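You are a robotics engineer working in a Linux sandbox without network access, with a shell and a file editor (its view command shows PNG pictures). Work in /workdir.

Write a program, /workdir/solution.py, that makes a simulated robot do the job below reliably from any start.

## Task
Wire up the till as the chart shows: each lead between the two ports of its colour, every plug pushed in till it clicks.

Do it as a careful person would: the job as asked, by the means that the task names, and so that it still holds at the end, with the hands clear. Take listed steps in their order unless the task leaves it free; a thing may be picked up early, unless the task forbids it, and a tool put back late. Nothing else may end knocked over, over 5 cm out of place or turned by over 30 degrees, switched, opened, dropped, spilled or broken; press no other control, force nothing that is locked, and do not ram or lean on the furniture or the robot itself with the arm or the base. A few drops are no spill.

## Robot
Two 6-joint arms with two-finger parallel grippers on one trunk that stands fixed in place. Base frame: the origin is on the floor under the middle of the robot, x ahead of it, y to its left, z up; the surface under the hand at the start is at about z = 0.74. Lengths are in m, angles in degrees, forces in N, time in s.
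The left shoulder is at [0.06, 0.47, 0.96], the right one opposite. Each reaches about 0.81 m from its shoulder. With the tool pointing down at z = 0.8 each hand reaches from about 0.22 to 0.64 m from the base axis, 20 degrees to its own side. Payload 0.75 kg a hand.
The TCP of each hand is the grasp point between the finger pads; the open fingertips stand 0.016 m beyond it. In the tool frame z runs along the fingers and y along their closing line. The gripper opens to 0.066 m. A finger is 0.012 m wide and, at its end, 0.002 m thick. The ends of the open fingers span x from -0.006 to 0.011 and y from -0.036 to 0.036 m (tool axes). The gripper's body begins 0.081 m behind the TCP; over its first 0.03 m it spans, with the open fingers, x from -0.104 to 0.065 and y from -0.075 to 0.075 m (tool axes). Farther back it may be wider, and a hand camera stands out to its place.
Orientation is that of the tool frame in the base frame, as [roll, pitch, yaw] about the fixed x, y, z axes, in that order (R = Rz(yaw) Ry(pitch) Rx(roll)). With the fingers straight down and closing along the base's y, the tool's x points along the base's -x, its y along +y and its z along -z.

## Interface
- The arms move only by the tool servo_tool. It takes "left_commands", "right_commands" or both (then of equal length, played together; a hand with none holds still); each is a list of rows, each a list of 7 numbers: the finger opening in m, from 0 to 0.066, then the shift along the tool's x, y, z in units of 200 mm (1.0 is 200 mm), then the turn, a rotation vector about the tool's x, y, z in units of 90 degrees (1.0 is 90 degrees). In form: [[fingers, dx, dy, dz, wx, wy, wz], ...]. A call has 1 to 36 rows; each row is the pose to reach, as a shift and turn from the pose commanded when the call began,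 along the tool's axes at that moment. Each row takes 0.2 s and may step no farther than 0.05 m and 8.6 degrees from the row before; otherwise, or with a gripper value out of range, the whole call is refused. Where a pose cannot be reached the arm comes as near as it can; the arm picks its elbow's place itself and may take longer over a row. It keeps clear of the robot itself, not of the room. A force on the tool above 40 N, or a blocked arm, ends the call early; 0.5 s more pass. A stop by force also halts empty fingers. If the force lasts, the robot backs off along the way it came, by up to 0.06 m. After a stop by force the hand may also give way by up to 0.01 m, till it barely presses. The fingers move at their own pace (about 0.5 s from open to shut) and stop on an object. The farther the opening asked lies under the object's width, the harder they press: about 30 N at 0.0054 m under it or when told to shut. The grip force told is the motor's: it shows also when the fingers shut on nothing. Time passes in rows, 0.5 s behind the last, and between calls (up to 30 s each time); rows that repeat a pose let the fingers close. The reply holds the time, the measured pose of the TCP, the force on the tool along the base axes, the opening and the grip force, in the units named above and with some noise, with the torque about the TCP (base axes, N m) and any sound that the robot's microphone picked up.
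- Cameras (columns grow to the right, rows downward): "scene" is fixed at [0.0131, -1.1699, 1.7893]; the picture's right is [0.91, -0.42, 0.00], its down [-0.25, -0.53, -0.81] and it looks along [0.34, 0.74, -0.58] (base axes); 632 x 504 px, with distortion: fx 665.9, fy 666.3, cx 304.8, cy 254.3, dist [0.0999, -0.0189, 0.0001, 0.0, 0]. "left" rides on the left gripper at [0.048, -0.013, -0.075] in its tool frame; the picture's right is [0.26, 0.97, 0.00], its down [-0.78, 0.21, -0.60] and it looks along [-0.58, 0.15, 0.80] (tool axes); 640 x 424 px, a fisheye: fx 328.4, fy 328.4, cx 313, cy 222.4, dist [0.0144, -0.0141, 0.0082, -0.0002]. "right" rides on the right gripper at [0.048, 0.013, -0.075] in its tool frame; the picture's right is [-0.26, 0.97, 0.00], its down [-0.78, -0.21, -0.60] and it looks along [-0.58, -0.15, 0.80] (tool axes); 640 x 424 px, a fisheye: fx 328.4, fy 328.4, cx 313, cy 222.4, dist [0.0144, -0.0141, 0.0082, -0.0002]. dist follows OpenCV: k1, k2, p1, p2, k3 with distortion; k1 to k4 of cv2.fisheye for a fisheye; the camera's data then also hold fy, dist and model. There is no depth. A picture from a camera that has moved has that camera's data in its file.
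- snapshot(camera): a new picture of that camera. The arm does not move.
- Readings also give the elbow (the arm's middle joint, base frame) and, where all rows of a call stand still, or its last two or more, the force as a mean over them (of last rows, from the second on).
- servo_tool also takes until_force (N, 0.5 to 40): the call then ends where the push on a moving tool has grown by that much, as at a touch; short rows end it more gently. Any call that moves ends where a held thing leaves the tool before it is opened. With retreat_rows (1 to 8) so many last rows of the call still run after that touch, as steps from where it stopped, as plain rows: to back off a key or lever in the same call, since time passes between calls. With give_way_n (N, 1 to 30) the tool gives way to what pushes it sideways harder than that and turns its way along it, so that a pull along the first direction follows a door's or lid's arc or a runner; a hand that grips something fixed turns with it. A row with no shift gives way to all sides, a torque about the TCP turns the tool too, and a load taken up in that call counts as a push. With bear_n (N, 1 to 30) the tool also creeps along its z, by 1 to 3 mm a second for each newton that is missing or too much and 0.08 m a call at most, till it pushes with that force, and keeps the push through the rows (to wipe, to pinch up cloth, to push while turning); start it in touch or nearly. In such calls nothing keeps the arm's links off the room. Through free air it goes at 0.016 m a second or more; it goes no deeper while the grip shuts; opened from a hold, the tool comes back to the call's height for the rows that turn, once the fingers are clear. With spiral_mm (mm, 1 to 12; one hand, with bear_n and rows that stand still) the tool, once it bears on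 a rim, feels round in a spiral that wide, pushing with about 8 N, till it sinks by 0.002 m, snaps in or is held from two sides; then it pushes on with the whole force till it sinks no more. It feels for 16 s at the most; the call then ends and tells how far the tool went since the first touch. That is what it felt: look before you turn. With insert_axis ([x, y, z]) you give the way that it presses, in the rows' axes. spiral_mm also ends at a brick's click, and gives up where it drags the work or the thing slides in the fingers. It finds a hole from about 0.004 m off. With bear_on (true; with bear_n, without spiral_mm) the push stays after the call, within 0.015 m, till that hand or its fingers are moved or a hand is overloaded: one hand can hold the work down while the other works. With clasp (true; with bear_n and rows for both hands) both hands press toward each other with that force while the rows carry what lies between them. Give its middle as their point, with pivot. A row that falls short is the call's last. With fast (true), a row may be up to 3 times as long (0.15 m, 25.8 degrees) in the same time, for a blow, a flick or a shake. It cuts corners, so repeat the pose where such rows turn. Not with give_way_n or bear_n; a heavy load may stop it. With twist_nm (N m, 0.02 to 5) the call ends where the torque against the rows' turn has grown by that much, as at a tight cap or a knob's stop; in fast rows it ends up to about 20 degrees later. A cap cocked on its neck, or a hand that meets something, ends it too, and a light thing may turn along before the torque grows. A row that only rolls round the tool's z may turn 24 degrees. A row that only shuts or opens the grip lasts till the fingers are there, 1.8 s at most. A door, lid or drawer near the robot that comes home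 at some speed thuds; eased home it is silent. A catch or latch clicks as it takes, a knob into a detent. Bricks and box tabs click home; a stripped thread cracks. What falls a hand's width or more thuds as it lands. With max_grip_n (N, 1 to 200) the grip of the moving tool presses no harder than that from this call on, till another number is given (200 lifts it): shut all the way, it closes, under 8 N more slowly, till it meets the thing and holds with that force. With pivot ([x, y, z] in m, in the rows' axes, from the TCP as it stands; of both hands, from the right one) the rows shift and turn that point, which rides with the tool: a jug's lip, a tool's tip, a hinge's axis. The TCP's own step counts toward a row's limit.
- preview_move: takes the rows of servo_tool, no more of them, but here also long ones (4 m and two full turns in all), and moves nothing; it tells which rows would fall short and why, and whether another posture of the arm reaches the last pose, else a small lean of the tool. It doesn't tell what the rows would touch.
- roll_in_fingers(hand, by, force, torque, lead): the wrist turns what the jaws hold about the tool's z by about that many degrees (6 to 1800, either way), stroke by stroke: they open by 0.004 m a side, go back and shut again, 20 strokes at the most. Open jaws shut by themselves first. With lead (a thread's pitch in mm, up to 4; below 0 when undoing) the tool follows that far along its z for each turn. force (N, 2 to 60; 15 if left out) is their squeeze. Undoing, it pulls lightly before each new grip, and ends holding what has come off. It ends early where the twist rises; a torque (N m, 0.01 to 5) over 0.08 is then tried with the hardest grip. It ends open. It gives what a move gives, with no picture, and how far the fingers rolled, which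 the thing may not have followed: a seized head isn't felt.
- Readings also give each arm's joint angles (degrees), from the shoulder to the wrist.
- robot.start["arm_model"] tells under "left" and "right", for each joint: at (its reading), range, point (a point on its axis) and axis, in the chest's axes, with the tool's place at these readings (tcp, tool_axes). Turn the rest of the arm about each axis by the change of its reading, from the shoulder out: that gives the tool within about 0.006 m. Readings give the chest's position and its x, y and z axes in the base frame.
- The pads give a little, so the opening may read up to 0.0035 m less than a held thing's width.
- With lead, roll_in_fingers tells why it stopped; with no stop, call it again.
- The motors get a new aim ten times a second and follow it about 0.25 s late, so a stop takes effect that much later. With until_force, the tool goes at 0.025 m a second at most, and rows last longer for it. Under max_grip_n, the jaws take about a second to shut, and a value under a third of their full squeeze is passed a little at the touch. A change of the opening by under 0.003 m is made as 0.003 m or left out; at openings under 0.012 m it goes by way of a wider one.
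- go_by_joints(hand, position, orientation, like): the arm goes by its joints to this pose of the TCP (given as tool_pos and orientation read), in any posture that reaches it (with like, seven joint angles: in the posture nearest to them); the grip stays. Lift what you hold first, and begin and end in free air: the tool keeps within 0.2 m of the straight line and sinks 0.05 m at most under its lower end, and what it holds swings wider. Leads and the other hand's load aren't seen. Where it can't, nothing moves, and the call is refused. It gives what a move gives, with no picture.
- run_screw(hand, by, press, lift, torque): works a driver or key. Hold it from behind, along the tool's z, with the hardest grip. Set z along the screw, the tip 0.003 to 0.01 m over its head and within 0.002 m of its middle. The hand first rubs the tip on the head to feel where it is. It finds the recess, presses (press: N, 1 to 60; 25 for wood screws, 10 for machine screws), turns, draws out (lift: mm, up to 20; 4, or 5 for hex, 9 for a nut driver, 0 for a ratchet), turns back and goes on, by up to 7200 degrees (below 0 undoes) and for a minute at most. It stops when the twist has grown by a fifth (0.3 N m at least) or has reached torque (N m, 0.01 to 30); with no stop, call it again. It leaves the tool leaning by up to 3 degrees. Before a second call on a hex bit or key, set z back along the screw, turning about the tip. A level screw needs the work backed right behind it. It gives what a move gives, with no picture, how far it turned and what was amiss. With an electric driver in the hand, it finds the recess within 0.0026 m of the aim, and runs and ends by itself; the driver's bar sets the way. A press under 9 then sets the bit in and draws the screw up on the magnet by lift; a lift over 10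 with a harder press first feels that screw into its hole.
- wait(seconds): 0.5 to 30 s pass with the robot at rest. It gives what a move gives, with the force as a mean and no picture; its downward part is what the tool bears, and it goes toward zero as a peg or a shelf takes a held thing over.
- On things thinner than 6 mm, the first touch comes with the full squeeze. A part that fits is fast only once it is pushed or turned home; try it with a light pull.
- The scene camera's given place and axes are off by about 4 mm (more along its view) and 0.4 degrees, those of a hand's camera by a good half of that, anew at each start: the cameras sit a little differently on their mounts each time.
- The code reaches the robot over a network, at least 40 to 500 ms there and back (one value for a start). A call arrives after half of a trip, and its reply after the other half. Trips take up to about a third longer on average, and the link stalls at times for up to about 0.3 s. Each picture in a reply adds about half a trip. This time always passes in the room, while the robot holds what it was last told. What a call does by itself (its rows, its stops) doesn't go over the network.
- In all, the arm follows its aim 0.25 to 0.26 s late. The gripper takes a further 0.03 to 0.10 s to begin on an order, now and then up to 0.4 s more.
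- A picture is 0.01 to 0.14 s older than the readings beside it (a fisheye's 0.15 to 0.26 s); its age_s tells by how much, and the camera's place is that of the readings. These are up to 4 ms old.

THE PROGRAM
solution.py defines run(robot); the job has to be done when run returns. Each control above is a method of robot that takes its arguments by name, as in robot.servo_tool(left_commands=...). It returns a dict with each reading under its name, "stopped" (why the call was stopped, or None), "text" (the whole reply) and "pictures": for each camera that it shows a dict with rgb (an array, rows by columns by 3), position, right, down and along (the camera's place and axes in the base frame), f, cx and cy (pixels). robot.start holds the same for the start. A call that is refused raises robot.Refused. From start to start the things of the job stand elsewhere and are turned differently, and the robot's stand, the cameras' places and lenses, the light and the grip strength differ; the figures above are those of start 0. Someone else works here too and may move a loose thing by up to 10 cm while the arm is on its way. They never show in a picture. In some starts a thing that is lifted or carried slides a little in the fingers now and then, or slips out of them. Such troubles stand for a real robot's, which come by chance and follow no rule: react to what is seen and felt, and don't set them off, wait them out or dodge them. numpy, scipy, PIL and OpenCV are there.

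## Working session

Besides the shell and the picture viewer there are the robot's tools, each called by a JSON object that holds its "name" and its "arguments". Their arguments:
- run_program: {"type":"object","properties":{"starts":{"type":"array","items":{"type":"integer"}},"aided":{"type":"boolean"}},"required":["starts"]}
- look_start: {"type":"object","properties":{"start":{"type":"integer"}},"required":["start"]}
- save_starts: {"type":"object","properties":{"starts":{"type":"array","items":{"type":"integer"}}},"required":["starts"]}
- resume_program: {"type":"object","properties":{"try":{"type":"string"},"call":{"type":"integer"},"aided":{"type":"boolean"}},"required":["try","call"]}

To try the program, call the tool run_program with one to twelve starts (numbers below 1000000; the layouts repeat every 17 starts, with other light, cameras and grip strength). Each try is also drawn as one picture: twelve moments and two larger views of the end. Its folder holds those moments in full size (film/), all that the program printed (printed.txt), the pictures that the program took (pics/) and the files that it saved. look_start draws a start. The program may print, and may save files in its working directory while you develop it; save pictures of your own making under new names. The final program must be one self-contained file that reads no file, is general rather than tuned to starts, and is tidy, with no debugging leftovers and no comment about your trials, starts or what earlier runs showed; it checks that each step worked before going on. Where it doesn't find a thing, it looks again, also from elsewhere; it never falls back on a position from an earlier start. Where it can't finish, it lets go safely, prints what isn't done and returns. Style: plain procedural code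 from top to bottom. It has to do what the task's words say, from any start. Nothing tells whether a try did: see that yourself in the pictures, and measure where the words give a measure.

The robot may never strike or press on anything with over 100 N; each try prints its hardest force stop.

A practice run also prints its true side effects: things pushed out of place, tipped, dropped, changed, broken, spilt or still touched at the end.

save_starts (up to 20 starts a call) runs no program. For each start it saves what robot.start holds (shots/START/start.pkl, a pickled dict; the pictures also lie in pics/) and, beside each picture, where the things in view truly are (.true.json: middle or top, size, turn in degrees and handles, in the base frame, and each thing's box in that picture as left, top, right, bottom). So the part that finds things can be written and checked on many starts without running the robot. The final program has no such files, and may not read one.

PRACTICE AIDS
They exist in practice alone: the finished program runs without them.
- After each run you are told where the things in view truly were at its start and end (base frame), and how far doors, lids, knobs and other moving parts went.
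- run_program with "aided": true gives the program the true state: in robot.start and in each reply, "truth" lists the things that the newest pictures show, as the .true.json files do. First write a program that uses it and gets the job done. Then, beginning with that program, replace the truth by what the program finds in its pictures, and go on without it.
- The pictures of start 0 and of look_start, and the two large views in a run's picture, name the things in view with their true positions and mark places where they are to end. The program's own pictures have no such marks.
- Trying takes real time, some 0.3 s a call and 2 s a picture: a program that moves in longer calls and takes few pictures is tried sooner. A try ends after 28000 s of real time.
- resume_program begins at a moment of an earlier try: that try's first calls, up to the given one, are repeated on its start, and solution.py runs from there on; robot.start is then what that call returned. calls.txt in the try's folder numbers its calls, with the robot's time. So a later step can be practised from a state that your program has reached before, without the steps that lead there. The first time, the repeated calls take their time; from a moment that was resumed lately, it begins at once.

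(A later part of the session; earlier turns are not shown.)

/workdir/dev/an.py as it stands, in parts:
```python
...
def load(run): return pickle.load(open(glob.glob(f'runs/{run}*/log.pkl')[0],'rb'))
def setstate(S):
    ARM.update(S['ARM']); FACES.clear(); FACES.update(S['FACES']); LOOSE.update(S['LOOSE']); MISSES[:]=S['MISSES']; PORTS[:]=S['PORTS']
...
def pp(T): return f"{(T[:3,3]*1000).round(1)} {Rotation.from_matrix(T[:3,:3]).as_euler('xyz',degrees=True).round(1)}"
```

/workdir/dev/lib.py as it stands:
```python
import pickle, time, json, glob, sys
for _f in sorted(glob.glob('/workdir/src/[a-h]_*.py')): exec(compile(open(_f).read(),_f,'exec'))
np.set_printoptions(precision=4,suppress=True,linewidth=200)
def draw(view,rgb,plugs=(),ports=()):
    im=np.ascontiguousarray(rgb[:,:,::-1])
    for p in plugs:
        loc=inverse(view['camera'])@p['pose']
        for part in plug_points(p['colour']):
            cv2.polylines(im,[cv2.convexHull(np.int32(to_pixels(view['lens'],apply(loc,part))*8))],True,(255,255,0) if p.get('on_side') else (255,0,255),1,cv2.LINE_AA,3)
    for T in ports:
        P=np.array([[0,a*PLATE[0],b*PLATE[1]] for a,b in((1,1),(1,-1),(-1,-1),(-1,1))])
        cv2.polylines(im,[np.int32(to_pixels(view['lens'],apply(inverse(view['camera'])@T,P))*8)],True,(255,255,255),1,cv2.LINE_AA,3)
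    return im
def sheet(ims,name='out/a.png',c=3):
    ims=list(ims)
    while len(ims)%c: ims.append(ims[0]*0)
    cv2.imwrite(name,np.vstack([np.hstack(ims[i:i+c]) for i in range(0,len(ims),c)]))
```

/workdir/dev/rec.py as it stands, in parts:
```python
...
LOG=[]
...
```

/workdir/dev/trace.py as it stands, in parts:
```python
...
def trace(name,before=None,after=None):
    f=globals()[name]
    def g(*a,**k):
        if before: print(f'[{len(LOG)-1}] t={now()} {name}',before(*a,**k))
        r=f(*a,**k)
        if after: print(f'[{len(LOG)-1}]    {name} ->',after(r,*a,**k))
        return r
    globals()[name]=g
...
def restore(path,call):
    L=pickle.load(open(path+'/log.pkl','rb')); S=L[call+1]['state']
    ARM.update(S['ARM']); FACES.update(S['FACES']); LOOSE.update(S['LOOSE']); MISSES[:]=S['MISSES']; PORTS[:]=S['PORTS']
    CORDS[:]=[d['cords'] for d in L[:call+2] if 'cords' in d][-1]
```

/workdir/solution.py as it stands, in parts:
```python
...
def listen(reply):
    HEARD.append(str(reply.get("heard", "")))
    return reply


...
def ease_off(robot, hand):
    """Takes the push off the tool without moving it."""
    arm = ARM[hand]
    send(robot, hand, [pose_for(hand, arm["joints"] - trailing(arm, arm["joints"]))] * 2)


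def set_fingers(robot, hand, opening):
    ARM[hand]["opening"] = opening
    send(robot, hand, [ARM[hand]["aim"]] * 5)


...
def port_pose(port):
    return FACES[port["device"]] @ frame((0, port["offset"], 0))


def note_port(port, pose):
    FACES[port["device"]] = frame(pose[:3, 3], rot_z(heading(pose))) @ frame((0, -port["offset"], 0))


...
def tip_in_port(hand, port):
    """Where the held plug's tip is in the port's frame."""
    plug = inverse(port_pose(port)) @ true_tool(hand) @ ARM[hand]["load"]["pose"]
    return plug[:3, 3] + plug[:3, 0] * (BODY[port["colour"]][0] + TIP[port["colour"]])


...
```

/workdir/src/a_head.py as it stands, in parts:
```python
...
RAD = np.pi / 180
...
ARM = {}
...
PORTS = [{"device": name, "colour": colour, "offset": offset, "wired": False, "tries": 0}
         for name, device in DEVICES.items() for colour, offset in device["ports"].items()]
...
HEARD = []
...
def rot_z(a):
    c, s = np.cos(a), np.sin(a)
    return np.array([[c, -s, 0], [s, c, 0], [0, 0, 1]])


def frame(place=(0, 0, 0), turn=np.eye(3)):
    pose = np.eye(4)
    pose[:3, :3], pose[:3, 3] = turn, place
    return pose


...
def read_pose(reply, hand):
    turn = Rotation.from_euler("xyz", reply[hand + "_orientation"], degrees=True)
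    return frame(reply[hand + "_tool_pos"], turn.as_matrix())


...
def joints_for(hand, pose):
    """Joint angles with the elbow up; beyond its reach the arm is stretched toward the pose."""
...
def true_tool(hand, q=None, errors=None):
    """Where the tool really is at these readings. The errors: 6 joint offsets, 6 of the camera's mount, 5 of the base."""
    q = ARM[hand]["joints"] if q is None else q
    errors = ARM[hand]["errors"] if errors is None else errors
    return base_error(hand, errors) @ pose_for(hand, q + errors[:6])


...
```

View /workdir/out/a.png

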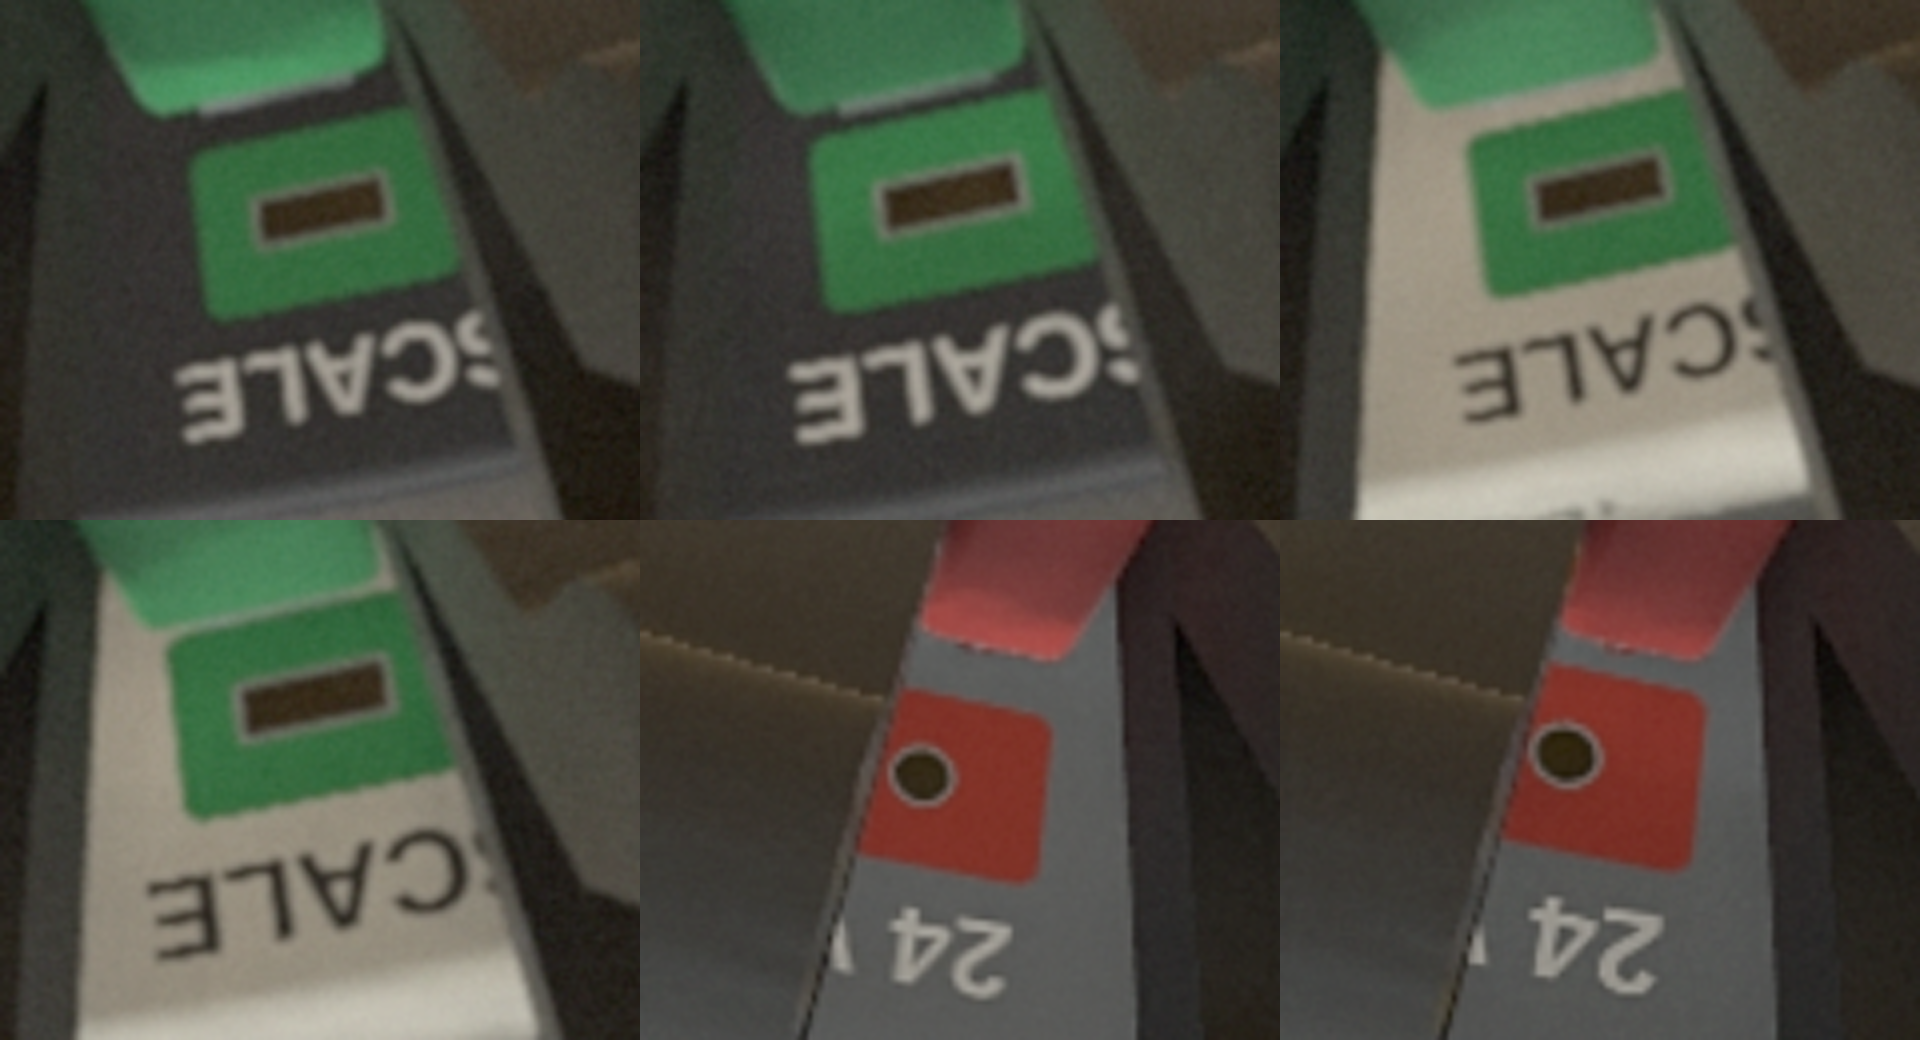

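```bash
cd /workdir && grep -E "PUSH|snap|stopped=[^N]" runs/012_start0/printed.txt | sed -E 's/ -[0-9]{2}\.[0-9],[^ ]*//g' | cut -c1-1100 | head -40
```

```text
   [59] !! stopped=None heard=snap []
[59]    PUSH printer yellow left (array([0, 0]),) -6.6,-0.3,-0.5 -4.1,-0.0,0.3 -1.6,0.2,-0.1 -1.1,-0.1,-0.5 -0.2,-0.5,-0.6(1,0,1) 0.3,-0.4,-0.6(2,0,0) 0.8,-0.2,-0.4(3,0,1) 1.1,-0.2,-0.4(3,-0,0) 3.4,-0.5,-0.4(4,-0,0) 3.7,-0.5,-0.4(5,-0,1) 4.0,-0.5,-0.4(7,-1,-0) 4.2,-0.5,-0.4(6,-1,1) 4.4,-0.5,-0.4(8,-1,1) 5.0,-0.5,-0.6(10,-1,-1) 5.6,-0.4,-0.6(12,-2,-2) 5.8,-0.4,-0.6(12,-2,-1) 9.7,-0.3,-0.2(9,-1,0)
   [105] !! stopped=stopped in row 3 (left hand): the force on the tool passed its limit at 40 N (the readings are from after the stop); the commanded pose is now the measured one heard=None ['stopped in row 3 (left hand): the force on the tool passed its limit at 40 N (the readings are from after the stop); the commanded pose is now the measured one']
[105]    PUSH cash drawer yellow left (array([0, 0]),) -5.3,-0.3,-0.1 -3.5,0.6,-0.3 -1.4,-0.2,-0.1 0.3,0.0,-0.0(0,-0,0) 1.6,-0.2,0.1(1,-1,-0) 2.0,-0.0,-0.0(3,-1,-1) 3.6,0.3,-0.0(4,-1,-2) 4.1,0.3,0.1(5,-2,-3) 5.7,-0.2,-0.1(5,-2,-2) 5.8,-0.2,-0.3(8,-2,-3) 6.3,-0.1,-0.4(9,-2,-4) 7.3,-0.2,-0.6(10,-3,-4) 7.4,-0.3,-0.7(11,-2,-4) 8.4,-0.3,-1.0(12,-3,-5) 8.5,-0.3,-1.2(15,-3,-5) 8.6,-0.3,-1.3(16,-3,-5) 10.3,-0.3,-1.3(14,-2,-4) 10.4,-0.3,-1.4(16,-3,-2) 10.4,-0.3,-1.5(17,-3,-2) 10.5,-0.3,-1.6(19,-3,-2) 10.7,-0.0,-1.3(20,-2,-1) 10.8,-0.0,-1.6(24,-4,-2) 10.8,0.1,-1.7(25,-3,-2) 10.9,0.0,-2.2(26,-4,-2)
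   [106] !! stopped=stopped in row 5 (left hand): the force on the tool passed its limit at 40 N (the readings are from after the stop); the commanded pose is now the measured one heard=None ['stopped in row 5 (left hand): the force on the tool passed its limit at 40 N (the readings are from after the stop); the commanded pose is now the measured one']
   [107] !! stopped=stopped in row 5 (left hand): the force on the tool passed its limit at 40 N (the readings are from after the stop); the commanded pose is now the measured one heard=None ['stopped in row 5 (left hand): the force on the tool passed its limit at 40 N (the readings are from after the stop); the commanded pose is now the measured one']
   [109] !! stopped=stopped in row 5 (left hand): the held thing left the tool; the commanded pose is now the measured one heard=None ['stopped in row 5 (left hand): the held thing left the tool; the commanded pose is now the measured one']
[197]    PUSH scale green right (array([0, 0]),) -7.6,0.0,-0.3 -4.4,0.7,1.1 -1.8,-0.4,0.3 -1.1,0.1,-0.6 -0.6,0.1,-0.7(1,0,0) -0.3,0.2,-0.7(2,1,-0) 0.2,0.4,-0.7(4,2,-1) 0.3,0.3,-0.9(6,3,-1) 0.7,0.2,-0.9(6,0,-1) 1.2,0.3,-0.6(7,1,-1) 1.3,0.2,-0.5(9,2,-2)
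[214]    PUSH scale green right (array([0, 0]),) -9.1,-0.5,-1.7 -6.8,-1.2,-1.4 -2.9,1.7,0.9 -2.7,2.1,0.7 -2.7,1.2,-0.2 -2.5,1.1,-0.2 -2.2,0.9,-0.3 -0.7,-0.0,-0.3(1,0,-0) -0.7,-0.0,-0.3(7,9,-0)
[229]    PUSH scale green right (array([0.    , 0.0012]),) -7.5,-1.0,1.3 -3.5,0.7,1.2 -2.5,0.2,1.1 -0.7,-0.7,1.1(0,2,1) -0.0,0.0,1.0(3,6,-0) 0.1,0.3,1.0(4,6,-0) 0.2,0.4,0.9(8,8,-3)
[266]    PUSH scale green right (array([ 0.    , -0.0012]),) -8.8,-0.5,-1.9 -6.1,-0.0,-1.7 -4.4,-0.3,-1.4 -3.2,1.2,-1.7 -3.1,1.2,-1.7 -3.0,1.2,-1.9 -3.0,1.2,-2.0 -1.8,1.1,-1.7 -1.7,1.1,-1.7 -1.6,1.1,-1.9 -1.5,1.2,-1.9 -1.5,1.2,-2.0 -1.1,0.8,-2.3 -0.6,0.8,-2.5(-0,-2,1) -0.5,0.8,-2.5(2,1,1) -0.3,0.9,-2.5(2,-2,1) -0.1,0.8,-2.6(3,-2,2) 0.1,0.9,-2.7(5,1,2) 0.3,0.7,-2.6(0,-9,12) 0.8,0.7,-2.4(1,-7,14) 1.9,1.3,-2.0(1,-8,14) 2.4,1.5,-1.8(2,-8,14) 4.2,0.6,-1.6(-1,-10,16) 5.8,0.2,-1.3(-1,-10,16) 13.4,-6.0,-0.3(-4,-5,16) 16.0,-3.9,0.7(0,6,9) 17.4,-2.5,0.7(2,8,6) 19.7,-0.9,0.5(2,9,5) 21.2,-0.2,0.7(4,9,3)
[301]    PUSH till green right (array([0, 0]),) -9.3,0.5,-0.9 -7.2,-0.6,-0.6 -4.2,0.3,0.4 -2.8,-0.2,-0.7 -0.6,0.5,0.5(0,1,1) 0.7,0.6,0.5(1,1,0) 1.4,0.8,0.2(2,1,-1) 1.4,0.8,0.1(5,2,-2) 1.5,0.8,0.0(8,3,-4)
[320]    PUSH till green right (array([0, 0]),) -9.3,0.2,-0.8 -6.9,-0.6,0.2 -3.9,-0.8,-0.4 -2.7,-0.2,0.2 -1.1,0.7,0.2 0.2,-0.4,-0.7(-1,-1,-0) 1.0,-0.4,-0.6(-0,-0,0) 1.8,0.1,-0.9(1,0,-0) 2.1,0.2,-0.8(2,0,-0) 2.2,0.3,-0.9(7,3,-2) 2.3,0.3,-0.9(8,3,-3)
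[338]    PUSH till green right (array([0.    , 0.0012]),) -8.0,-0.3,1.4 -5.5,0.3,1.1 -2.8,-1.0,1.1 -1.2,0.3,1.1 -0.5,-0.0,1.0(-1,-0,0) 1.2,0.2,0.7(0,1,0) 1.9,0.4,0.0(2,1,-0) 1.9,0.4,0.1(3,1,0) 2.0,0.4,0.0(6,2,-1) 2.0,0.4,0.0(9,4,-1)
[357]    PUSH till green right (array([ 0.    , -0.0012]),) -8.5,-1.0,-0.2 -6.1,0.6,-1.3 -3.1,-0.7,-1.4 -1.6,0.0,-1.2 -0.2,0.8,-1.3(-0,0,-0) 1.5,0.7,-1.2(-0,-1,-1) 1.7,0.7,-1.3(0,-1,-1) 1.8,0.7,-1.4(3,-0,-2) 1.9,0.1,-1.4(4,-1,-5) 2.0,0.1,-1.5(7,0,-7) 2.1,0.1,-1.5(11,4,-6)
[421]    PUSH scale green right (array([0.0012, 0.    ]),) -8.5,0.4,-0.2 -5.1,0.8,-0.3 -2.9,0.6,-0.1 -2.3,2.6,-0.5 -2.3,2.8,-0.6 -2.3,2.8,-0.9 -2.1,2.9,-1.0 -2.2,2.8,-0.9 -2.2,2.8,-0.9 -2.1,2.8,-0.9 -2.1,2.7,-0.9 -1.5,2.8,-1.1 -1.6,2.7,-1.1 -1.6,2.5,-1.0 -1.7,2.6,-1.1 -1.7,2.4,-1.0 -1.7,2.2,-1.0 -1.4,1.7,-0.8 2.0,-0.7,-0.5(-3,0,3) 2.2,-0.7,-0.4(4,13,-1) 6.4,-1.9,0.5(5,17,-1) 8.1,-1.0,0.6(7,19,-3) 9.9,-0.1,0.7(6,20,-3) 12.0,1.2,0.7(7,21,-5) 12.5,1.3,0.5(7,19,-5) 13.8,1.7,0.6(8,20,-6) 14.4,2.2,0.4(8,20,-6) 15.5,2.5,0.7(8,19,-6) 16.1,3.0,0.5(8,16,-7) 17.3,3.4,0.6(6,13,-7) 18.1,3.5,0.5(2,3,-10) 18.2,3.5,0.4(3,2,-12) 18.3,3.5,0.1(3,0,-11) 18.6,3.5,-0.3(2,-3,-11) 18.7,3.5,-0.5(3,-3,-11) 18.7,3.5,-0.5(2,-6,-5) 18.6,3.6,-0.5(1,-8,-3) 27.8,-5.0,-0.2(-7,-8,-0)
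[441]    PUSH scale green right (array([-0.0012,  0.    ]),) -5.8,-2.1,-2.0 -3.1,-0.5,1.6 -1.4,-1.5,0.6 -1.1,-1.3,0.4 -0.5,-0.6,0.2(2,2,-1) -0.1,-0.3,0.1(3,2,-1) 0.4,-0.2,0.2(3,1,-3) 0.7,-0.2,0.2(4,-0,-3) 1.2,0.2,-0.0(6,2,-4) 1.5,0.2,-0.0(7,1,-5) 1.9,0.5,0.1(7,-1,-5) 2.1,0.5,-0.0(8,-2,-5)
   [472] !! stopped=None heard=snap []
[472]    PUSH scale green right (array([0.    , 0.0022]),) -8.2,-1.1,2.4 -5.1,1.2,2.7 -3.7,0.6,1.9 -3.2,0.8,1.9 -2.9,0.7,1.8 -2.6,0.6,1.8 -1.9,0.9,1.7 -1.4,1.0,1.7 -1.2,0.8,1.9 -1.1,0.7,1.8 -1.0,0.7,1.9 -0.8,0.6,1.9(0,-1,-1) -0.1,0.5,1.9(0,-1,-1) 0.3,0.5,1.9(1,-2,-1) 0.4,0.7,1.7(4,0,-1) 0.8,0.7,1.6(4,-1,-1) 0.9,0.8,1.6(7,1,-1) 1.6,0.8,1.8(6,-1,-1) 3.2,1.2,1.7(6,-1,-1) 3.5,1.3,1.6(8,-1,-2) 5.5,1.0,1.4(4,-6,1) 6.1,1.1,1.4(4,-7,-0) 6.4,1.1,1.4(4,-8,1)
[505]    PUSH till green right (array([0.0012, 0.    ]),) -8.9,1.4,1.0 -7.1,0.9,-1.0 -4.7,0.8,0.0 -2.3,1.7,0.5 -0.8,1.8,-0.3(-0,0,0) 0.2,1.7,-0.4(0,0,0) 0.5,2.1,-1.2(2,0,-1) 0.5,2.1,-1.4(2,-1,-0) 0.5,2.0,-1.5(3,-2,0) 0.6,2.0,-1.5(4,-2,0) 0.5,2.0,-1.4(7,1,1)
   [537] !! stopped=None heard=snap []
[537]    PUSH till green right (array([-0.0012,  0.    ]),) -8.4,-0.9,0.3 -5.7,-1.3,0.7 -3.4,-0.7,0.0 -1.7,-1.0,0.1 -0.9,-0.7,-0.8(0,0,-0) 0.2,-0.8,-0.2(-0,-0,-0) 1.2,-1.0,-0.9(2,-0,-0) 1.5,-1.0,-0.9(2,-0,-0) 1.7,-1.0,-0.8(3,0,-0) 2.9,-0.6,-0.8(5,1,-1) 3.0,-0.6,-0.8(6,0,-2) 3.2,-0.5,-0.8(8,1,-1) 3.5,-0.6,-0.9(10,2,-2) 4.3,-0.3,-0.7(11,2,-2) 4.3,-0.3,-0.6(11,1,-2) 4.4,-0.3,-0.7(14,2,-2) 4.5,-0.3,-0.7(14,2,-2) 5.5,-0.4,-0.8(15,2,-3) 5.6,-0.4,-0.8(18,3,-3) 5.7,-0.4,-0.8(20,4,-3) 5.8,-0.4,-0.9(22,4,-3) 6.1,-0.5,-1.1(23,5,-4) 7.0,-0.3,-1.2(24,4,-4) 9.2,-0.5,-1.3(20,2,-1)
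[584]    PUSH printer red left (array([0, 0]),) -6.8,0.4,-0.0 -4.1,0.1,-0.0 -1.3,-0.5,0.6 0.3,-0.5,0.0(-0,0,-0) 0.8,0.2,-0.4(-1,3,-1) 1.8,0.2,-0.3(3,-2,-2) 2.3,0.1,-0.4(5,-2,-2) 3.2,0.1,-0.5(6,-3,-3) 3.4,0.0,-0.4(9,-3,-4) 3.9,0.1,-0.7(10,-5,-4) 4.1,-0.1,-0.7(11,-5,-5) 4.6,-0.2,-0.6(14,-6,-5) 5.0,-0.4,-0.9(16,-7,-6) 5.3,-0.3,-1.2(15,-6,-7) 5.5,-0.3,-1.2(17,-7,-6) 6.6,-0.9,-1.4(18,-7,-6) 7.1,-1.4,-1.7(15,-3,-4) 7.4,-1.6,-1.8(14,-1,-3) 7.7,-1.6,-1.8(15,-1,-3) 9.1,-1.5,-1.7(15,-0,0) 12.3,1.5,-1.8(13,0,2) 17.1,5.0,-1.0(8,-2,6) 18.9,3.6,-0.6(8,-2,5) 21.1,2.0,-0.6(8,-3,5)
[619]    PUSH printer red left (array([0, 0]),) -7.3,0.9,-1.6 -3.8,0.1,3.1 -2.8,-0.3,1.0 -1.2,-0.0,0.3 -0.3,-0.6,0.2(1,-0,0) 1.1,-0.1,0.1(1,-1,0) 2.6,0.2,-0.1(1,-1,0) 3.5,0.8,-1.2(2,-0,-1) 3.9,0.8,-1.2(6,-3,-1) 4.2,0.8,-1.2(6,-4,-1) 5.1,0.6,-1.4(8,-5,-2) 5.3,0.4,-1.5(11,-6,-2) 5.7,0.2,-1.2(11,-7,-1) 6.0,-0.2,-1.2(11,-6,-1) 7.1,-1.5,-1.2(11,-5,0) 7.5,-2.0,-1.2(11,-4,0) 7.7,-2.3,-1.1(11,-3,2) 8.0,-2.3,-1.1(10,-2,3) 8.6,-1.4,-1.2(8,2,3) 11.7,1.8,-1.1(10,0,3) 12.6,1.4,-1.0(10,-2,5) 14.5,1.1,-0.7(10,-2,5) 16.1,0.3,-1.0(10,-2,5) 16.9,0.2,-0.4(10,-2,6) 19.2,-0.1,0.9(10,-3,6) 20.6,-0.2,0.9(10,-2,5) 22.2,0.4,-0.4(10,-2,5)
[634]    PUSH printer red left (array([0.    , 0.0012]),) -6.8,-0.9,2.1 -4.2,-0.1,1.2 -1.1,-0.1,1.6 0.1,-0.1,1.7(4,-3,1) 1.0,1.3,0.4(4,-2,1) 1.6,1.0,0.3(8,-5,-1)
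[670]    PUSH printer red left (array([ 0.    , -0.0012]),) -7.4,-0.4,-0.6 -6.0,-0.0,-1.6 -3.5,-0.3,-1.2 -1.6,0.6,-0.9 -0.6,0.1,-1.8(0,-0,-0) 0.9,-0.2,-0.8(0,-0,0) 1.4,0.2,-0.8(2,-0,-0) 2.6,0.2,-1.0(4,-2,-3) 3.5,-0.1,-1.0(7,-3,-4) 4.0,-0.1,-1.0(9,-4,-5) 4.8,0.1,-1.0(11,-5,-7) 5.2,-0.0,-1.8(13,-6,-7) 5.4,-0.3,-2.8(15,-6,-7) 6.5,-0.7,-3.2(13,-5,-5) 6.7,-0.7,-3.2(13,-4,-4) 7.2,-1.2,-3.0(13,-3,-2) 7.5,-1.3,-2.9(13,-3,-2) 8.5,-1.5,-3.0(12,-2,-0) 8.9,-1.5,-3.1(11,-1,1) 9.5,-1.1,-3.0(10,1,1) 13.1,3.4,-2.8(9,-1,4) 14.1,2.9,-2.9(9,-2,4) 16.0,2.0,-2.8(9,-3,5) 17.7,0.3,-1.8(9,-3,6) 18.3,-0.7,-1.3(10,-2,6) 20.0,-1.4,-1.4(10,-2,5) 21.5,0.1,-0.9(9,-1,5)
[911]    PUSH till blue right (array([0, 0]),) -7.1,-0.5,-0.6 -4.8,0.8,-0.3 -1.4,-0.5,-0.3 -0.6,-0.1,0.1(9,12,0)
   [935] !! stopped=stopped in row 3 (right hand): the force on the tool passed its limit at 40 N (the readings are from after the stop); the commanded pose is now the measured one heard=None ['stopped in row 3 (right hand): the force on the tool passed its limit at 40 N (the readings are from after the stop); the commanded pose is now the measured one']
[935]    PUSH till blue right (array([0, 0]),) -8.3,-0.8,-0.8 -4.7,1.1,0.4 -2.8,-0.7,-0.7 -0.4,0.4,0.4(2,2,1) -0.1,0.1,1.1(2,3,1) 2.2,0.4,-0.7(2,3,0) 2.6,0.5,-0.7(3,3,0) 2.9,0.4,-0.9(3,3,0) 3.0,0.4,-0.9(5,4,0) 3.1,0.5,-1.0(9,6,-1) 3.1,0.5,-1.1(9,7,-1) 3.1,0.5,-1.1(10,7,-2) 3.5,0.5,-0.7(14,10,-3) 3.4,0.6,-0.8(14,10,-2) 3.5,0.6,-0.8(16,11,-3)
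   [976] !! stopped=stopped in row 3 (right hand): the force on the tool passed its limit at 40 N (the readings are from after the stop); the commanded pose is now the measured one heard=None ['stopped in row 3 (right hand): the force on the tool passed its limit at 40 N (the readings are from after the stop); the commanded pose is now the measured one']
[976]    PUSH till blue right (array([0.    , 0.0012]),) -7.0,-0.0,1.9 -5.1,0.7,0.9 -3.4,0.1,0.6 -1.1,0.3,1.8 0.3,-0.2,1.5(1,2,0) 1.8,-0.3,0.5(1,2,1) 2.7,0.4,1.2(3,3,0) 3.2,0.7,1.2(4,4,-0) 3.4,0.8,1.1(6,5,-2) 3.4,0.9,1.1(8,6,-3) 3.5,0.9,1.1(10,7,-3) 3.5,0.9,1.1(12,8,-4) 3.6,1.0,0.9(15,10,-5) 3.7,1.0,0.8(6,-2,-6) 3.7,1.1,0.7(13,5,-6)
   [1014] !! stopped=stopped in row 2 (right hand): the force on the tool passed its limit at 40 N (the readings are from after the stop); the commanded pose is now the measured one heard=None ['stopped in row 2 (right hand): the force on the tool passed its limit at 40 N (the readings are from after the stop); the commanded pose is now the measured one']
[1014]    PUSH till blue right (array([ 0.    , -0.0012]),) -8.4,0.1,0.1 -6.1,0.6,-2.0 -4.4,0.4,-1.8 -2.0,-0.0,-1.4 -0.8,-0.3,-0.7(5,6,-0) 1.5,0.0,-1.1(6,8,0) 2.5,0.5,-0.3(7,9,0) 4.0,0.2,-1.6(7,9,1) 4.3,0.3,-1.6(9,10,-1) 4.4,0.2,-1.7(11,11,-1) 4.4,0.3,-1.8(15,14,-3) 4.2,0.4,-1.7(16,14,-3) 4.2,0.4,-1.8(17,15,-3) 4.3,0.5,-1.9(21,18,-4) 4.3,0.5,-2.0(22,18,-5)
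[1046]    PUSH till blue right (array([0.0012, 0.    ]),) -8.5,1.3,0.4 -6.1,1.1,-0.5 -2.2,2.1,0.4 -1.9,1.8,0.1 -0.7,0.7,-0.2(2,3,-0) 1.2,0.5,0.2(7,9,0) 2.3,1.8,-0.5(8,10,0)
   [1075] !! stopped=None heard=snap []
[1075]    PUSH till blue right (array([-0.0012,  0.    ]),) -9.8,0.8,0.7 -7.6,-0.6,-0.4 -4.7,-0.9,-0.0 -1.9,-1.2,0.3 -0.2,-1.4,0.2(0,0,-0) 0.7,-1.5,-0.2(0,0,0) 1.5,-0.5,-0.4(2,1,-1) 1.8,-0.4,-0.4(3,1,-1) 2.0,-0.4,-0.2(4,2,-0) 2.6,-0.5,-0.3(5,2,-1) 2.7,-0.4,-0.3(7,4,-2) 3.2,-0.3,-0.4(8,4,-2) 3.4,-0.4,-0.4(10,5,-3) 3.5,-0.4,-0.5(11,6,-3) 3.7,-0.4,-0.3(12,6,-4) 4.7,-0.8,-0.5(12,5,-3) 5.5,-0.6,-0.6(13,6,-4) 5.6,-0.5,-0.6(15,6,-4) 7.7,-0.9,-0.5(15,7,-4) 8.0,-0.8,-0.6(14,5,-4) 9.1,-0.7,-0.6(15,6,-3)
```

```bash
cd /workdir && cat > dev/t28.py <<'E'
exec(open('dev/an.py').read())
L=load('012'); last=None
for i,d in enumerate(L):
    if d['call']=='snapshot':
        T=[(t['name'][:8],t['centre'],t.get('yaw'),t.get('tilt'),t.get('foot_top_z')) for t in d.get('truth',[]) if 'drawer' in t['name'] or 'yellow plug' in t['name'] and t['centre'][1]>0.25]
        if len(T)>1 and T!=last: print(i,T); last=T
for i in range(96,115):
    d=L[i]; setstate(L[min(i+1,len(L)-1)]['state']); h='left'
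    if d['call']=='servo_tool' and 'left_commands' in d['kw']:
        q=joints_for(h,read_pose(d,h))
        print(i,d['time_s'],len(d['kw']['left_commands']),pp(true_tool(h,q)),d.get('left_mean force',d['left_ft_force']),d['left_ft_torque'],d['left_gripper_width'],d['left_gripper_force'],d['stopped'])
last={}
for i,d in enumerate(L):
    for t in d.get('truth',[]):
        if 'plug' in t['name'] and abs(t['centre'][2]-0.785)<0.004 and d['call']=='snapshot' and not any(a['load'] for a in d['state']['ARM'].values()):
            k=(t['name'],round(t['centre'][1],1)); v=(t['centre'],t['yaw'],t['tilt'])
            if last.get(k)!=v: print(i,t['name'],v,t['foot_top_z']); last[k]=v
E
python dev/t28.py; tail -30 runs/012_start0/printed.txt | cut -c1-300
```

```text
76 [('yellow p', [0.435, 0.299, 0.788], -92.0, 88, [0.78, 0.795]), ('cash dra', [0.638, 0.382, 0.785], -91.0, 0, [0.74, 0.83])]
78 [('yellow p', [0.448, 0.299, 0.787], -92.0, 87, [0.779, 0.795]), ('cash dra', [0.638, 0.382, 0.785], -91.0, 0, [0.74, 0.83])]
111 [('yellow p', [0.477, 0.298, 0.785], -91.0, 89, [0.778, 0.792]), ('cash dra', [0.637, 0.381, 0.785], -91.0, 0, [0.74, 0.83])]
96 219.9 3 [475.9 297.2 801.1] [-179.2   10.8  179.7] [-26.68, 7.81, 7.22] [0.02, -0.26, -0.05] 0.016 29.4 None
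97 221.5 3 [477.5 297.2 801. ] [-179.3   10.8  179.5] [-24.02, 6.8, 6.37] [0.13, -0.01, -0.07] 0.016 30.0 None
98 223.1 3 [477.8 297.3 801. ] [-179.3   10.6  179.4] [-26.38, 7.82, 4.89] [0.01, -0.18, -0.09] 0.016 30.5 None
99 224.7 3 [477.8 297.3 801.1] [-179.4   10.3  179.3] [-27.57, 7.59, 4.78] [0.04, -0.19, -0.09] 0.016 29.8 None
100 226.3 3 [477.9 297.3 801.1] [-179.4   10.1  179.2] [-29.17, 7.58, 4.26] [0.09, -0.21, -0.12] 0.016 29.9 None
101 227.8 3 [478.2 297.6 801.4] [-179.3    9.9  179.1] [-30.47, 7.28, 3.84] [0.12, -0.18, -0.11] 0.016 29.8 None
102 229.5 3 [478.5 297.6 801.4] [-179.5    9.4  179.1] [-33.85, 8.56, 4.52] [-0.01, -0.11, -0.12] 0.016 29.5 None
103 231.0 3 [478.5 297.6 801.4] [-179.6    9.2  179.2] [-35.62, 8.02, 4.49] [0.04, -0.13, -0.17] 0.016 30.3 None
104 232.6 3 [478.7 297.4 801.1] [-179.7    9.   179.3] [-36.42, 8.66, 4.08] [0.08, -0.14, -0.11] 0.016 29.4 None
105 234.5 3 [478.8 297.3 801.1] [-179.8    8.6  179.3] [-37.68, 8.35, 2.94] [0.09, 0.04, 0.07] 0.016 29.8 stopped in row 3 (left hand): the force on the tool passed its limit at 40 N (the readings are from after the stop); the commanded pose is now the measured one
106 236.6 12 [478.9 295.5 800.1] [ 177.1    9.1 -176.6] [3.0, -1.9, 3.6] [0.02, 0.06, -0.01] 0.0163 30.2 stopped in row 5 (left hand): the force on the tool passed its limit at 40 N (the readings are from after the stop); the commanded pose is now the measured one
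107 238.7 12 [479.9 292.5 799.9] [ 175.2    9.9 -174.7] [1.5, -1.9, 4.3] [-0.08, 0.05, -0.22] 0.0167 29.8 stopped in row 5 (left hand): the force on the tool passed its limit at 40 N (the readings are from after the stop); the commanded pose is now the measured one
108 240.2 2 [479.9 292.5 799.8] [ 175.3    9.9 -174.7] [-1.8, 0.5, 4.9] [-0.04, 0.14, -0.21] 0.0167 29.8 None
109 242.8 7 [447.8 285.  840.4] [ 176.    10.7 -173.9] [-1.9, 1.6, 0.0] [-0.17, -0.15, -0.03] 0.0 23.0 stopped in row 5 (left hand): the held thing left the tool; the commanded pose is now the measured one
110 246.1 12 [311.5 280.7 882.1] [-179.4   20.7 -170. ] [7.28, -7.89, -1.71] [0.22, 0.11, 0.1] 0.03 0.0 None
112 250.9 13 [329.3 140.8 897.7] [179.5  -0.1 150.2] [-7.14, 10.4, -1.28] [-0.16, -0.2, -0.04] 0.03 0.0 None
114 256.2 14 [300.1 150.4 900.9] [-179.8   25.2  179.8] [5.55, -10.36, -1.83] [-0.13, 0.04, -0.04] 0.03 0.0 None
64 yellow plug ([0.478, 0.201, 0.785], -90.0, 91) [0.778, 0.792]
111 yellow plug ([0.478, 0.202, 0.785], -91.0, 91) [0.778, 0.792]
111 yellow plug ([0.477, 0.298, 0.785], -91.0, 89) [0.778, 0.792]
477 green plug ([0.514, -0.292, 0.786], -114.0, 86) [0.778, 0.794]
542 green plug ([0.503, -0.154, 0.786], -88.0, 86) [0.778, 0.795]
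542 green plug ([0.514, -0.293, 0.786], -114.0, 87) [0.778, 0.794]
681 yellow plug ([0.487, 0.216, 0.785], -96.0, 91) [0.778, 0.792]
944 green plug ([0.503, -0.153, 0.785], -91.0, 89) [0.778, 0.792]
983 green plug ([0.503, -0.153, 0.785], -91.0, 90) [0.778, 0.792]
1023 green plug ([0.503, -0.153, 0.785], -92.0, 90) [0.778, 0.792]
1080 blue plug ([0.502, -0.015, 0.786], -87.0, 87) [0.778, 0.794]
1080 green plug ([0.503, -0.153, 0.785], -93.0, 90) [0.778, 0.792]
1159 blue plug ([0.502, -0.015, 0.785], -86.0, 89) [0.778, 0.792]
1225 blue plug ([0.502, -0.015, 0.785], -87.0, 90) [0.778, 0.792]
1290 blue plug ([0.502, -0.014, 0.785], -90.0, 91) [0.778, 0.792]
1311 blue plug ([0.502, -0.013, 0.785], -91.0, 91) [0.778, 0.792]
1399 blue plug ([0.502, -0.013, 0.785], -92.0, 91) [0.778, 0.792]
1483 blue plug ([0.502, -0.013, 0.784], -92.0, 91) [0.777, 0.792]
1502 blue plug ([0.502, -0.013, 0.784], -92.0, 92) [0.777, 0.792]
[1476]    check_port -> False [514.3 106.7 786.8] [ 0.   0.  -4.6] tip [-33.7   1.3   4.4]
Trying again: the blue port of the printer is not where it was.
[1476] t=3165.8 lay_down [-1.7  1.1 14. ] tilt 14.1 side False firm True w 0.016
[1483]    lay_down -> ['red [344.8  61.1 748.1] [ -1.9   0.7 -50. ]', 'red [333.6  51.9 748.2] [  1.1  -0.4 -47.1]', 'blue [419.7 162.6 746.9] [-0.4 -1.3 18.4]']
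[1483] t=3180.0 pick blue [419.7 162.6 746.9] [-0.4 -1.3 18.4] left t25 l0 a-4 s14 -> printer 0.0
[1485]    sight -> blue [420.1 162.9 746.8] [ 0.9 -1.6 18.5] rim 0.082 [([0.417, 0.164, 0.746], -72.0, 90), ([0.502, -0.013, 0.784], -92.0, 91)]
[1487]    sight -> blue [420.5 163.2 746.6] [ 1.6 -2.4 18.6] rim 0.080 [([0.417, 0.164, 0.746], -72.0, 90), ([0.502, -0.013, 0.784], -92.0, 91)]
[1492]    check_load -> True [-1.1  0.9 14. ] tilt 23.0 side False firm True w 0.016
[1492]    pick -> [-1.1  0.9 14. ] tilt 23.0 side False firm True w 0.016
[1492] t=3199.4 plug_in left printer blue room 21
[1495]    check_load -> True [-2.   1.2 14.4] tilt 15.8 side False firm True w 0.016
[1495]    check_port -> False [514.3 106.7 786.8] [ 0.   0.  -4.6] tip [-33.9  -1.    4.3]
Trying again: the blue port of the printer is not where it was.
[1495] t=3204.8 lay_down [-2.   1.2 14.4] tilt 15.8 side False firm True w 0.016
[1502]    lay_down -> ['red [344.8  61.1 748.1] [ -1.9   0.7 -50. ]', 'red [333.6  51.9 748.2] [  1.1  -0.4 -47.1]', 'blue [420.4 163.9 747.1] [-1.  -0.7 20.4]']
[1502] t=3217.9 pick blue [420.4 163.9 747.1] [-1.  -0.7 20.4] left t25 l0 a-4 s14 -> printer 0.0
[1504]    sight -> blue [420.5 164.2 746.4] [ 1.  -1.7 20.7] rim 0.082 [([0.417, 0.166, 0.746], -70.0, 90), ([0.502, -0.013, 0.784], -92.0, 92)]
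[1506]    sight -> blue [420.7 164.4 746.8] [ 1.5 -2.2 20.7] rim 0.078 [([0.417, 0.166, 0.746], -70.0, 90), ([0.502, -0.013, 0.784], -92.0, 92)]
[1511]    check_load -> True [-1.8  1.  14.4] tilt 22.2 side False firm True w 0.016
[1511]    pick -> [-1.8  1.  14.4] tilt 22.2 side False firm True w 0.016
[1511] t=3237.4 plug_in left printer blue room 21
[1514]    check_load -> True [-2.3  1.1 14.5] tilt 17.0 side False firm True w 0.016
[1514]    check_port -> False [514.3 106.7 786.8] [ 0.   0.  -4.6] tip [-33.1   0.4   3.2]
Trying again: the blue port of the printer is not where it was.
[1514] t=3242.9 lay_down [-2.3  1.1 14.5] tilt 17.0 side False firm True w 0.016
[1521]    lay_down -> ['red [344.8  61.1 748.1] [ -1.9   0.7 -50. ]', 'red [333.6  51.9 748.2] [  1.1  -0.4 -47.1]', 'blue [420.4 163.4 746.6] [-1.8 -1.9 20.4]']
Not done: the yellow port of the cash drawer has no plug.
Not done: the red port of the printer has no plug.
Not done: the blue port of the printer has no plug.
Not done: the red port of the till has no plug.
```

```bash
cd /workdir && sed -i 's/^TIP = .*/TIP = {"yellow": 0.013, "red": 0.010, "blue": 0.009, "green": 0.009}/' src/a_head.py && cat > dev/x.py <<'E'
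# ---- experiment helpers
def tr(key,near):
    T=[t for t in LOG[-1].get('truth',[]) if key in t['name']]
    if not T: return None
    t=min(T,key=lambda t:np.linalg.norm(t['centre']-near)); return t['centre'],t['yaw']+90,t['tilt'],t['foot_top_z']
def report(robot,hand,port,free,tag='',pic=True):
    ax=port_pose(port)[:3,:3]; tip=tip_in_port(hand,port); f=(free-ARM[hand]['force'])@ax
    e=Rotation.from_matrix((true_tool(hand)@ARM[hand]['load']['pose'])[:3,:3]).as_euler('xyz',degrees=True)
    s=f'[{len(LOG)-1}] {tag} tip {(tip*1000).round(1)} push {f.round(1)} ang {e.round(1)} w {ARM[hand]["width"]}'
    if pic:
        listen(robot.snapshot(camera=hand)); s+=f" | {tr(port['colour']+' plug',port_pose(port)[:3,3])} {(tr(port['device'],port_pose(port)[:3,3]) or [0,0])[:2]}"
    print(s); return tip,f
def approach(robot,hand,port,off):
    arm=ARM[hand]; free=[arm['force']]
    while len(free)<15 and (tip:=tip_in_port(hand,port))[0]<-0.003:
        _creep(robot,hand,port,[np.clip(-0.4*tip[0],0.002,0.004),*0.6*(off-tip[1:])]); free.append(arm['force'])
    return np.median(free[-4:],axis=0)
def push_to(robot,hand,port,free,off,depth,most,gain=0.5,n=30,pic=True):
    HEARD.clear()
    for k in range(n):
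        tip,f=report(robot,hand,port,free,'push',pic and tip_in_port(hand,port)[0]>0)
        if tip[0]>depth or f[0]>most or any('snap' in s for s in HEARD): break
        if f[0]>2 or tip[0]>0.001: _creep(robot,hand,port,[0.0012,0,0],f*[0,-gain,-gain])
        else: _creep(robot,hand,port,[0.0012,*0.4*(off-tip[1:])])
    return any('snap' in s for s in HEARD)
E
cat > dev/e8.py <<'E'
def main(robot):
    restore('/workdir/runs/013_start0',41); hand='right'; arm=ARM[hand]
    port=[p for p in PORTS if p['colour']=='green' and p['device']=='till'][0]
    note_port(port,frame((0.52205,-0.1565,0.7859),rot_z(0.3*RAD))); off=np.zeros(2)
    free=approach(robot,hand,port,off)
    for depth in (0.004,0.0055,0.007,0.012):
        if push_to(robot,hand,port,free,off,depth,20): break
        ease_off(robot,hand); report(robot,hand,port,free,'eased')
        set_fingers(robot,hand,0.026); report(robot,hand,port,free,'opened')
        set_fingers(robot,hand,0.0); report(robot,hand,port,free,'shut')
    ease_off(robot,hand); report(robot,hand,port,free,'eased')
    set_fingers(robot,hand,0.026); report(robot,hand,port,free,'opened')
E
cat > dev/build.sh <<'E'
#!/bin/bash
# dev/build.sh experiment
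cd /workdir; cat src/[a-h]_*.py dev/rec.py dev/trace.py dev/x.py dev/$1.py > solution.py; python -m py_compile solution.py && wc -l solution.py
E
dev/build.sh e8; sed -n 38,44p runs/013_start0/calls.txt
```

```text
1408 solution.py
38 124.9 s servo_tool
39 125.4 s snapshot
40 127.5 s servo_tool
41 128.0 s snapshot
42 129.8 s servo_tool
43 131.4 s servo_tool
44 133.0 s servo_tool
```

{"name": "resume_program", "arguments": {"try": "013_start0", "call": 41, "aided": true}}

```text
start 0: the program ran to its end; ended at 257 s after 104 calls; force stops 0; side effects: none; picture: runs/014_start0/film.png
truly, at the start (base frame, m): yellow lead middle [0.45, 0.235, 0.743]; yellow plug middle [0.405, 0.101, 0.746], turned 164.0 degrees; yellow plug middle [0.451, 0.087, 0.746], turned 164.0 degrees; red lead middle [0.376, 0.342, 0.743]; red plug middle [0.338, 0.202, 0.746], turned 174.0 degrees; red plug middle [0.386, 0.197, 0.746], turned 175.0 degrees; blue lead middle [0.28, -0.233, 0.743]; blue plug middle [0.259, -0.089, 0.746], turned -1.0 degrees; blue plug middle [0.307, -0.09, 0.746], turned -1.0 degrees; green lead middle [0.364, -0.125, 0.743]; green plug middle [0.276, -0.01, 0.746], turned 26.0 degrees; green plug middle [0.319, 0.011, 0.746], turned 26.0 degrees; receipt printer middle [0.582, 0.152, 0.807], turned -90.0 degrees; till computer middle [0.619, -0.083, 0.868], turned -90.0 degrees
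truly, at the end (base frame, m): yellow lead middle [0.45, 0.235, 0.743]; yellow plug middle [0.405, 0.101, 0.746], turned 164.0 degrees; yellow plug middle [0.451, 0.087, 0.746], turned 164.0 degrees; red lead middle [0.376, 0.342, 0.743]; red plug middle [0.338, 0.202, 0.746], turned 174.0 degrees; red plug middle [0.386, 0.197, 0.746], turned 175.0 degrees; blue lead middle [0.279, -0.233, 0.743]; blue plug middle [0.259, -0.089, 0.746], turned -1.0 degrees; blue plug middle [0.306, -0.091, 0.747], turned -1.0 degrees; green lead middle [0.354, -0.164, 0.752]; green plug middle [0.278, -0.013, 0.746], turned 28.0 degrees; green plug middle [0.502, -0.154, 0.785], turned -90.0 degrees; till computer middle [0.619, -0.083, 0.868], turned -90.0 degrees; counter scale middle [0.572, -0.367, 0.788], turned -115.0 degrees; receipt printer middle [0.582, 0.152, 0.807], turned -90.0 degrees; cash drawer middle [0.638, 0.382, 0.785], turned -91.0 degrees
.083, 0.868], 0.0)
[75] push tip [ 8.8 -1.5 -3.3] push [-7.6 -7.7 -1.4] ang [-1.7  2.8 -0.6] w 0.0201 | ([0.502, -0.154, 0.785], 1.0, 89, [0.778, 0.792]) ([0.619, -0.083, 0.868], 0.0)
[77] push tip [ 8.7 -1.3 -3.3] push [-2.5 -0.8 -0.3] ang [-1.8  2.9 -0.6] w 0.0201 | ([0.502, -0.154, 0.785], 1.0, 89, [0.778, 0.792]) ([0.619, -0.083, 0.868], 0.0)
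[79] push tip [ 8.8 -1.1 -3.4] push [3.3 5.2 0.6] ang [-1.8  3.1 -0.5] w 0.0198 | ([0.502, -0.154, 0.785], 1.0, 89, [0.778, 0.792]) ([0.619, -0.083, 0.868], 0.0)
[81] push tip [ 8.9 -1.1 -3.5] push [-1.4 -2.1 -2.4] ang [-1.8  3.1 -0.5] w 0.0198 | ([0.502, -0.154, 0.785], 0.0, 89, [0.778, 0.792]) ([0.619, -0.083, 0.868], 0.0)
[83] push tip [ 8.9 -1.  -3.6] push [ 8.7  7.2 -0.4] ang [-2.   3.3 -0.6] w 0.0198 | ([0.502, -0.154, 0.785], 0.0, 89, [0.778, 0.792]) ([0.619, -0.083, 0.868], 0.0)
[85] push tip [ 9.  -0.9 -4. ] push [11.3  5.1 -2.5] ang [-2.   3.4 -0.7] w 0.0198 | ([0.502, -0.154, 0.785], 0.0, 89, [0.778, 0.792]) ([0.619, -0.083, 0.868], 0.0)
[87] push tip [ 9.1 -1.  -4. ] push [13.9  3.9 -2.7] ang [-2.1  3.5 -0.8] w 0.0198 | ([0.502, -0.154, 0.785], 0.0, 89, [0.778, 0.792]) ([0.619, -0.083, 0.868], 0.0)
[89] push tip [ 9.  -1.  -4.1] push [14.1  1.1 -1.4] ang [-2.1  3.6 -0.9] w 0.0198 | ([0.502, -0.154, 0.785], 0.0, 89, [0.778, 0.792]) ([0.619, -0.083, 0.868], 0.0)
[91] push tip [ 9.2 -1.  -4.2] push [18.   2.5 -0.9] ang [-2.2  3.9 -1. ] w 0.0198 | ([0.502, -0.154, 0.785], 0.0, 89, [0.778, 0.793]) ([0.619, -0.083, 0.868], 0.0)
[93] push tip [ 9.2 -0.9 -4.3] push [20.4  3.3 -2.4] ang [-2.3  4.  -1.1] w 0.0198 | ([0.502, -0.154, 0.785], 0.0, 89, [0.778, 0.792]) ([0.619, -0.083, 0.868], 0.0)
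[95] eased tip [ 9.1 -1.  -4.2] push [ 2.6  1.3 -0.2] ang [-2.4  4.1 -1.2] w 0.0198 | ([0.502, -0.154, 0.785], 0.0, 89, [0.778, 0.792]) ([0.619, -0.083, 0.868], 0.0)
[97] opened tip [ 9.7 -1.  -4.7] push [ 1.1  0.8 -0.2] ang [-2.5  4.2 -1.2] w 0.0258 | ([0.502, -0.154, 0.785], -1.0, 89, [0.778, 0.792]) ([0.619, -0.083, 0.868], 0.0)
[99] shut tip [ 9.9 -0.9 -4.7] push [-0.9 -1.2  0.2] ang [-2.5  4.2 -1.2] w 0.0198 | ([0.502, -0.154, 0.785], 0.0, 89, [0.778, 0.792]) ([0.619, -0.083, 0.868], 0.0)
[101] eased tip [ 9.9 -0.9 -4.7] push [-1.2 -1.5 -0.4] ang [-2.6  4.2 -1.2] w 0.0198 | ([0.502, -0.154, 0.785], 0.0, 89, [0.778, 0.792]) ([0.619, -0.083, 0.868], 0.0)
[103] opened tip [10.1 -1.  -4.7] push [-0.9 -1.  -0.1] ang [-2.6  4.2 -1.3] w 0.0258 | ([0.502, -0.154, 0.785], 0.0, 89, [0.778, 0.792]) ([0.619, -0.083, 0.868], 0.0)
```

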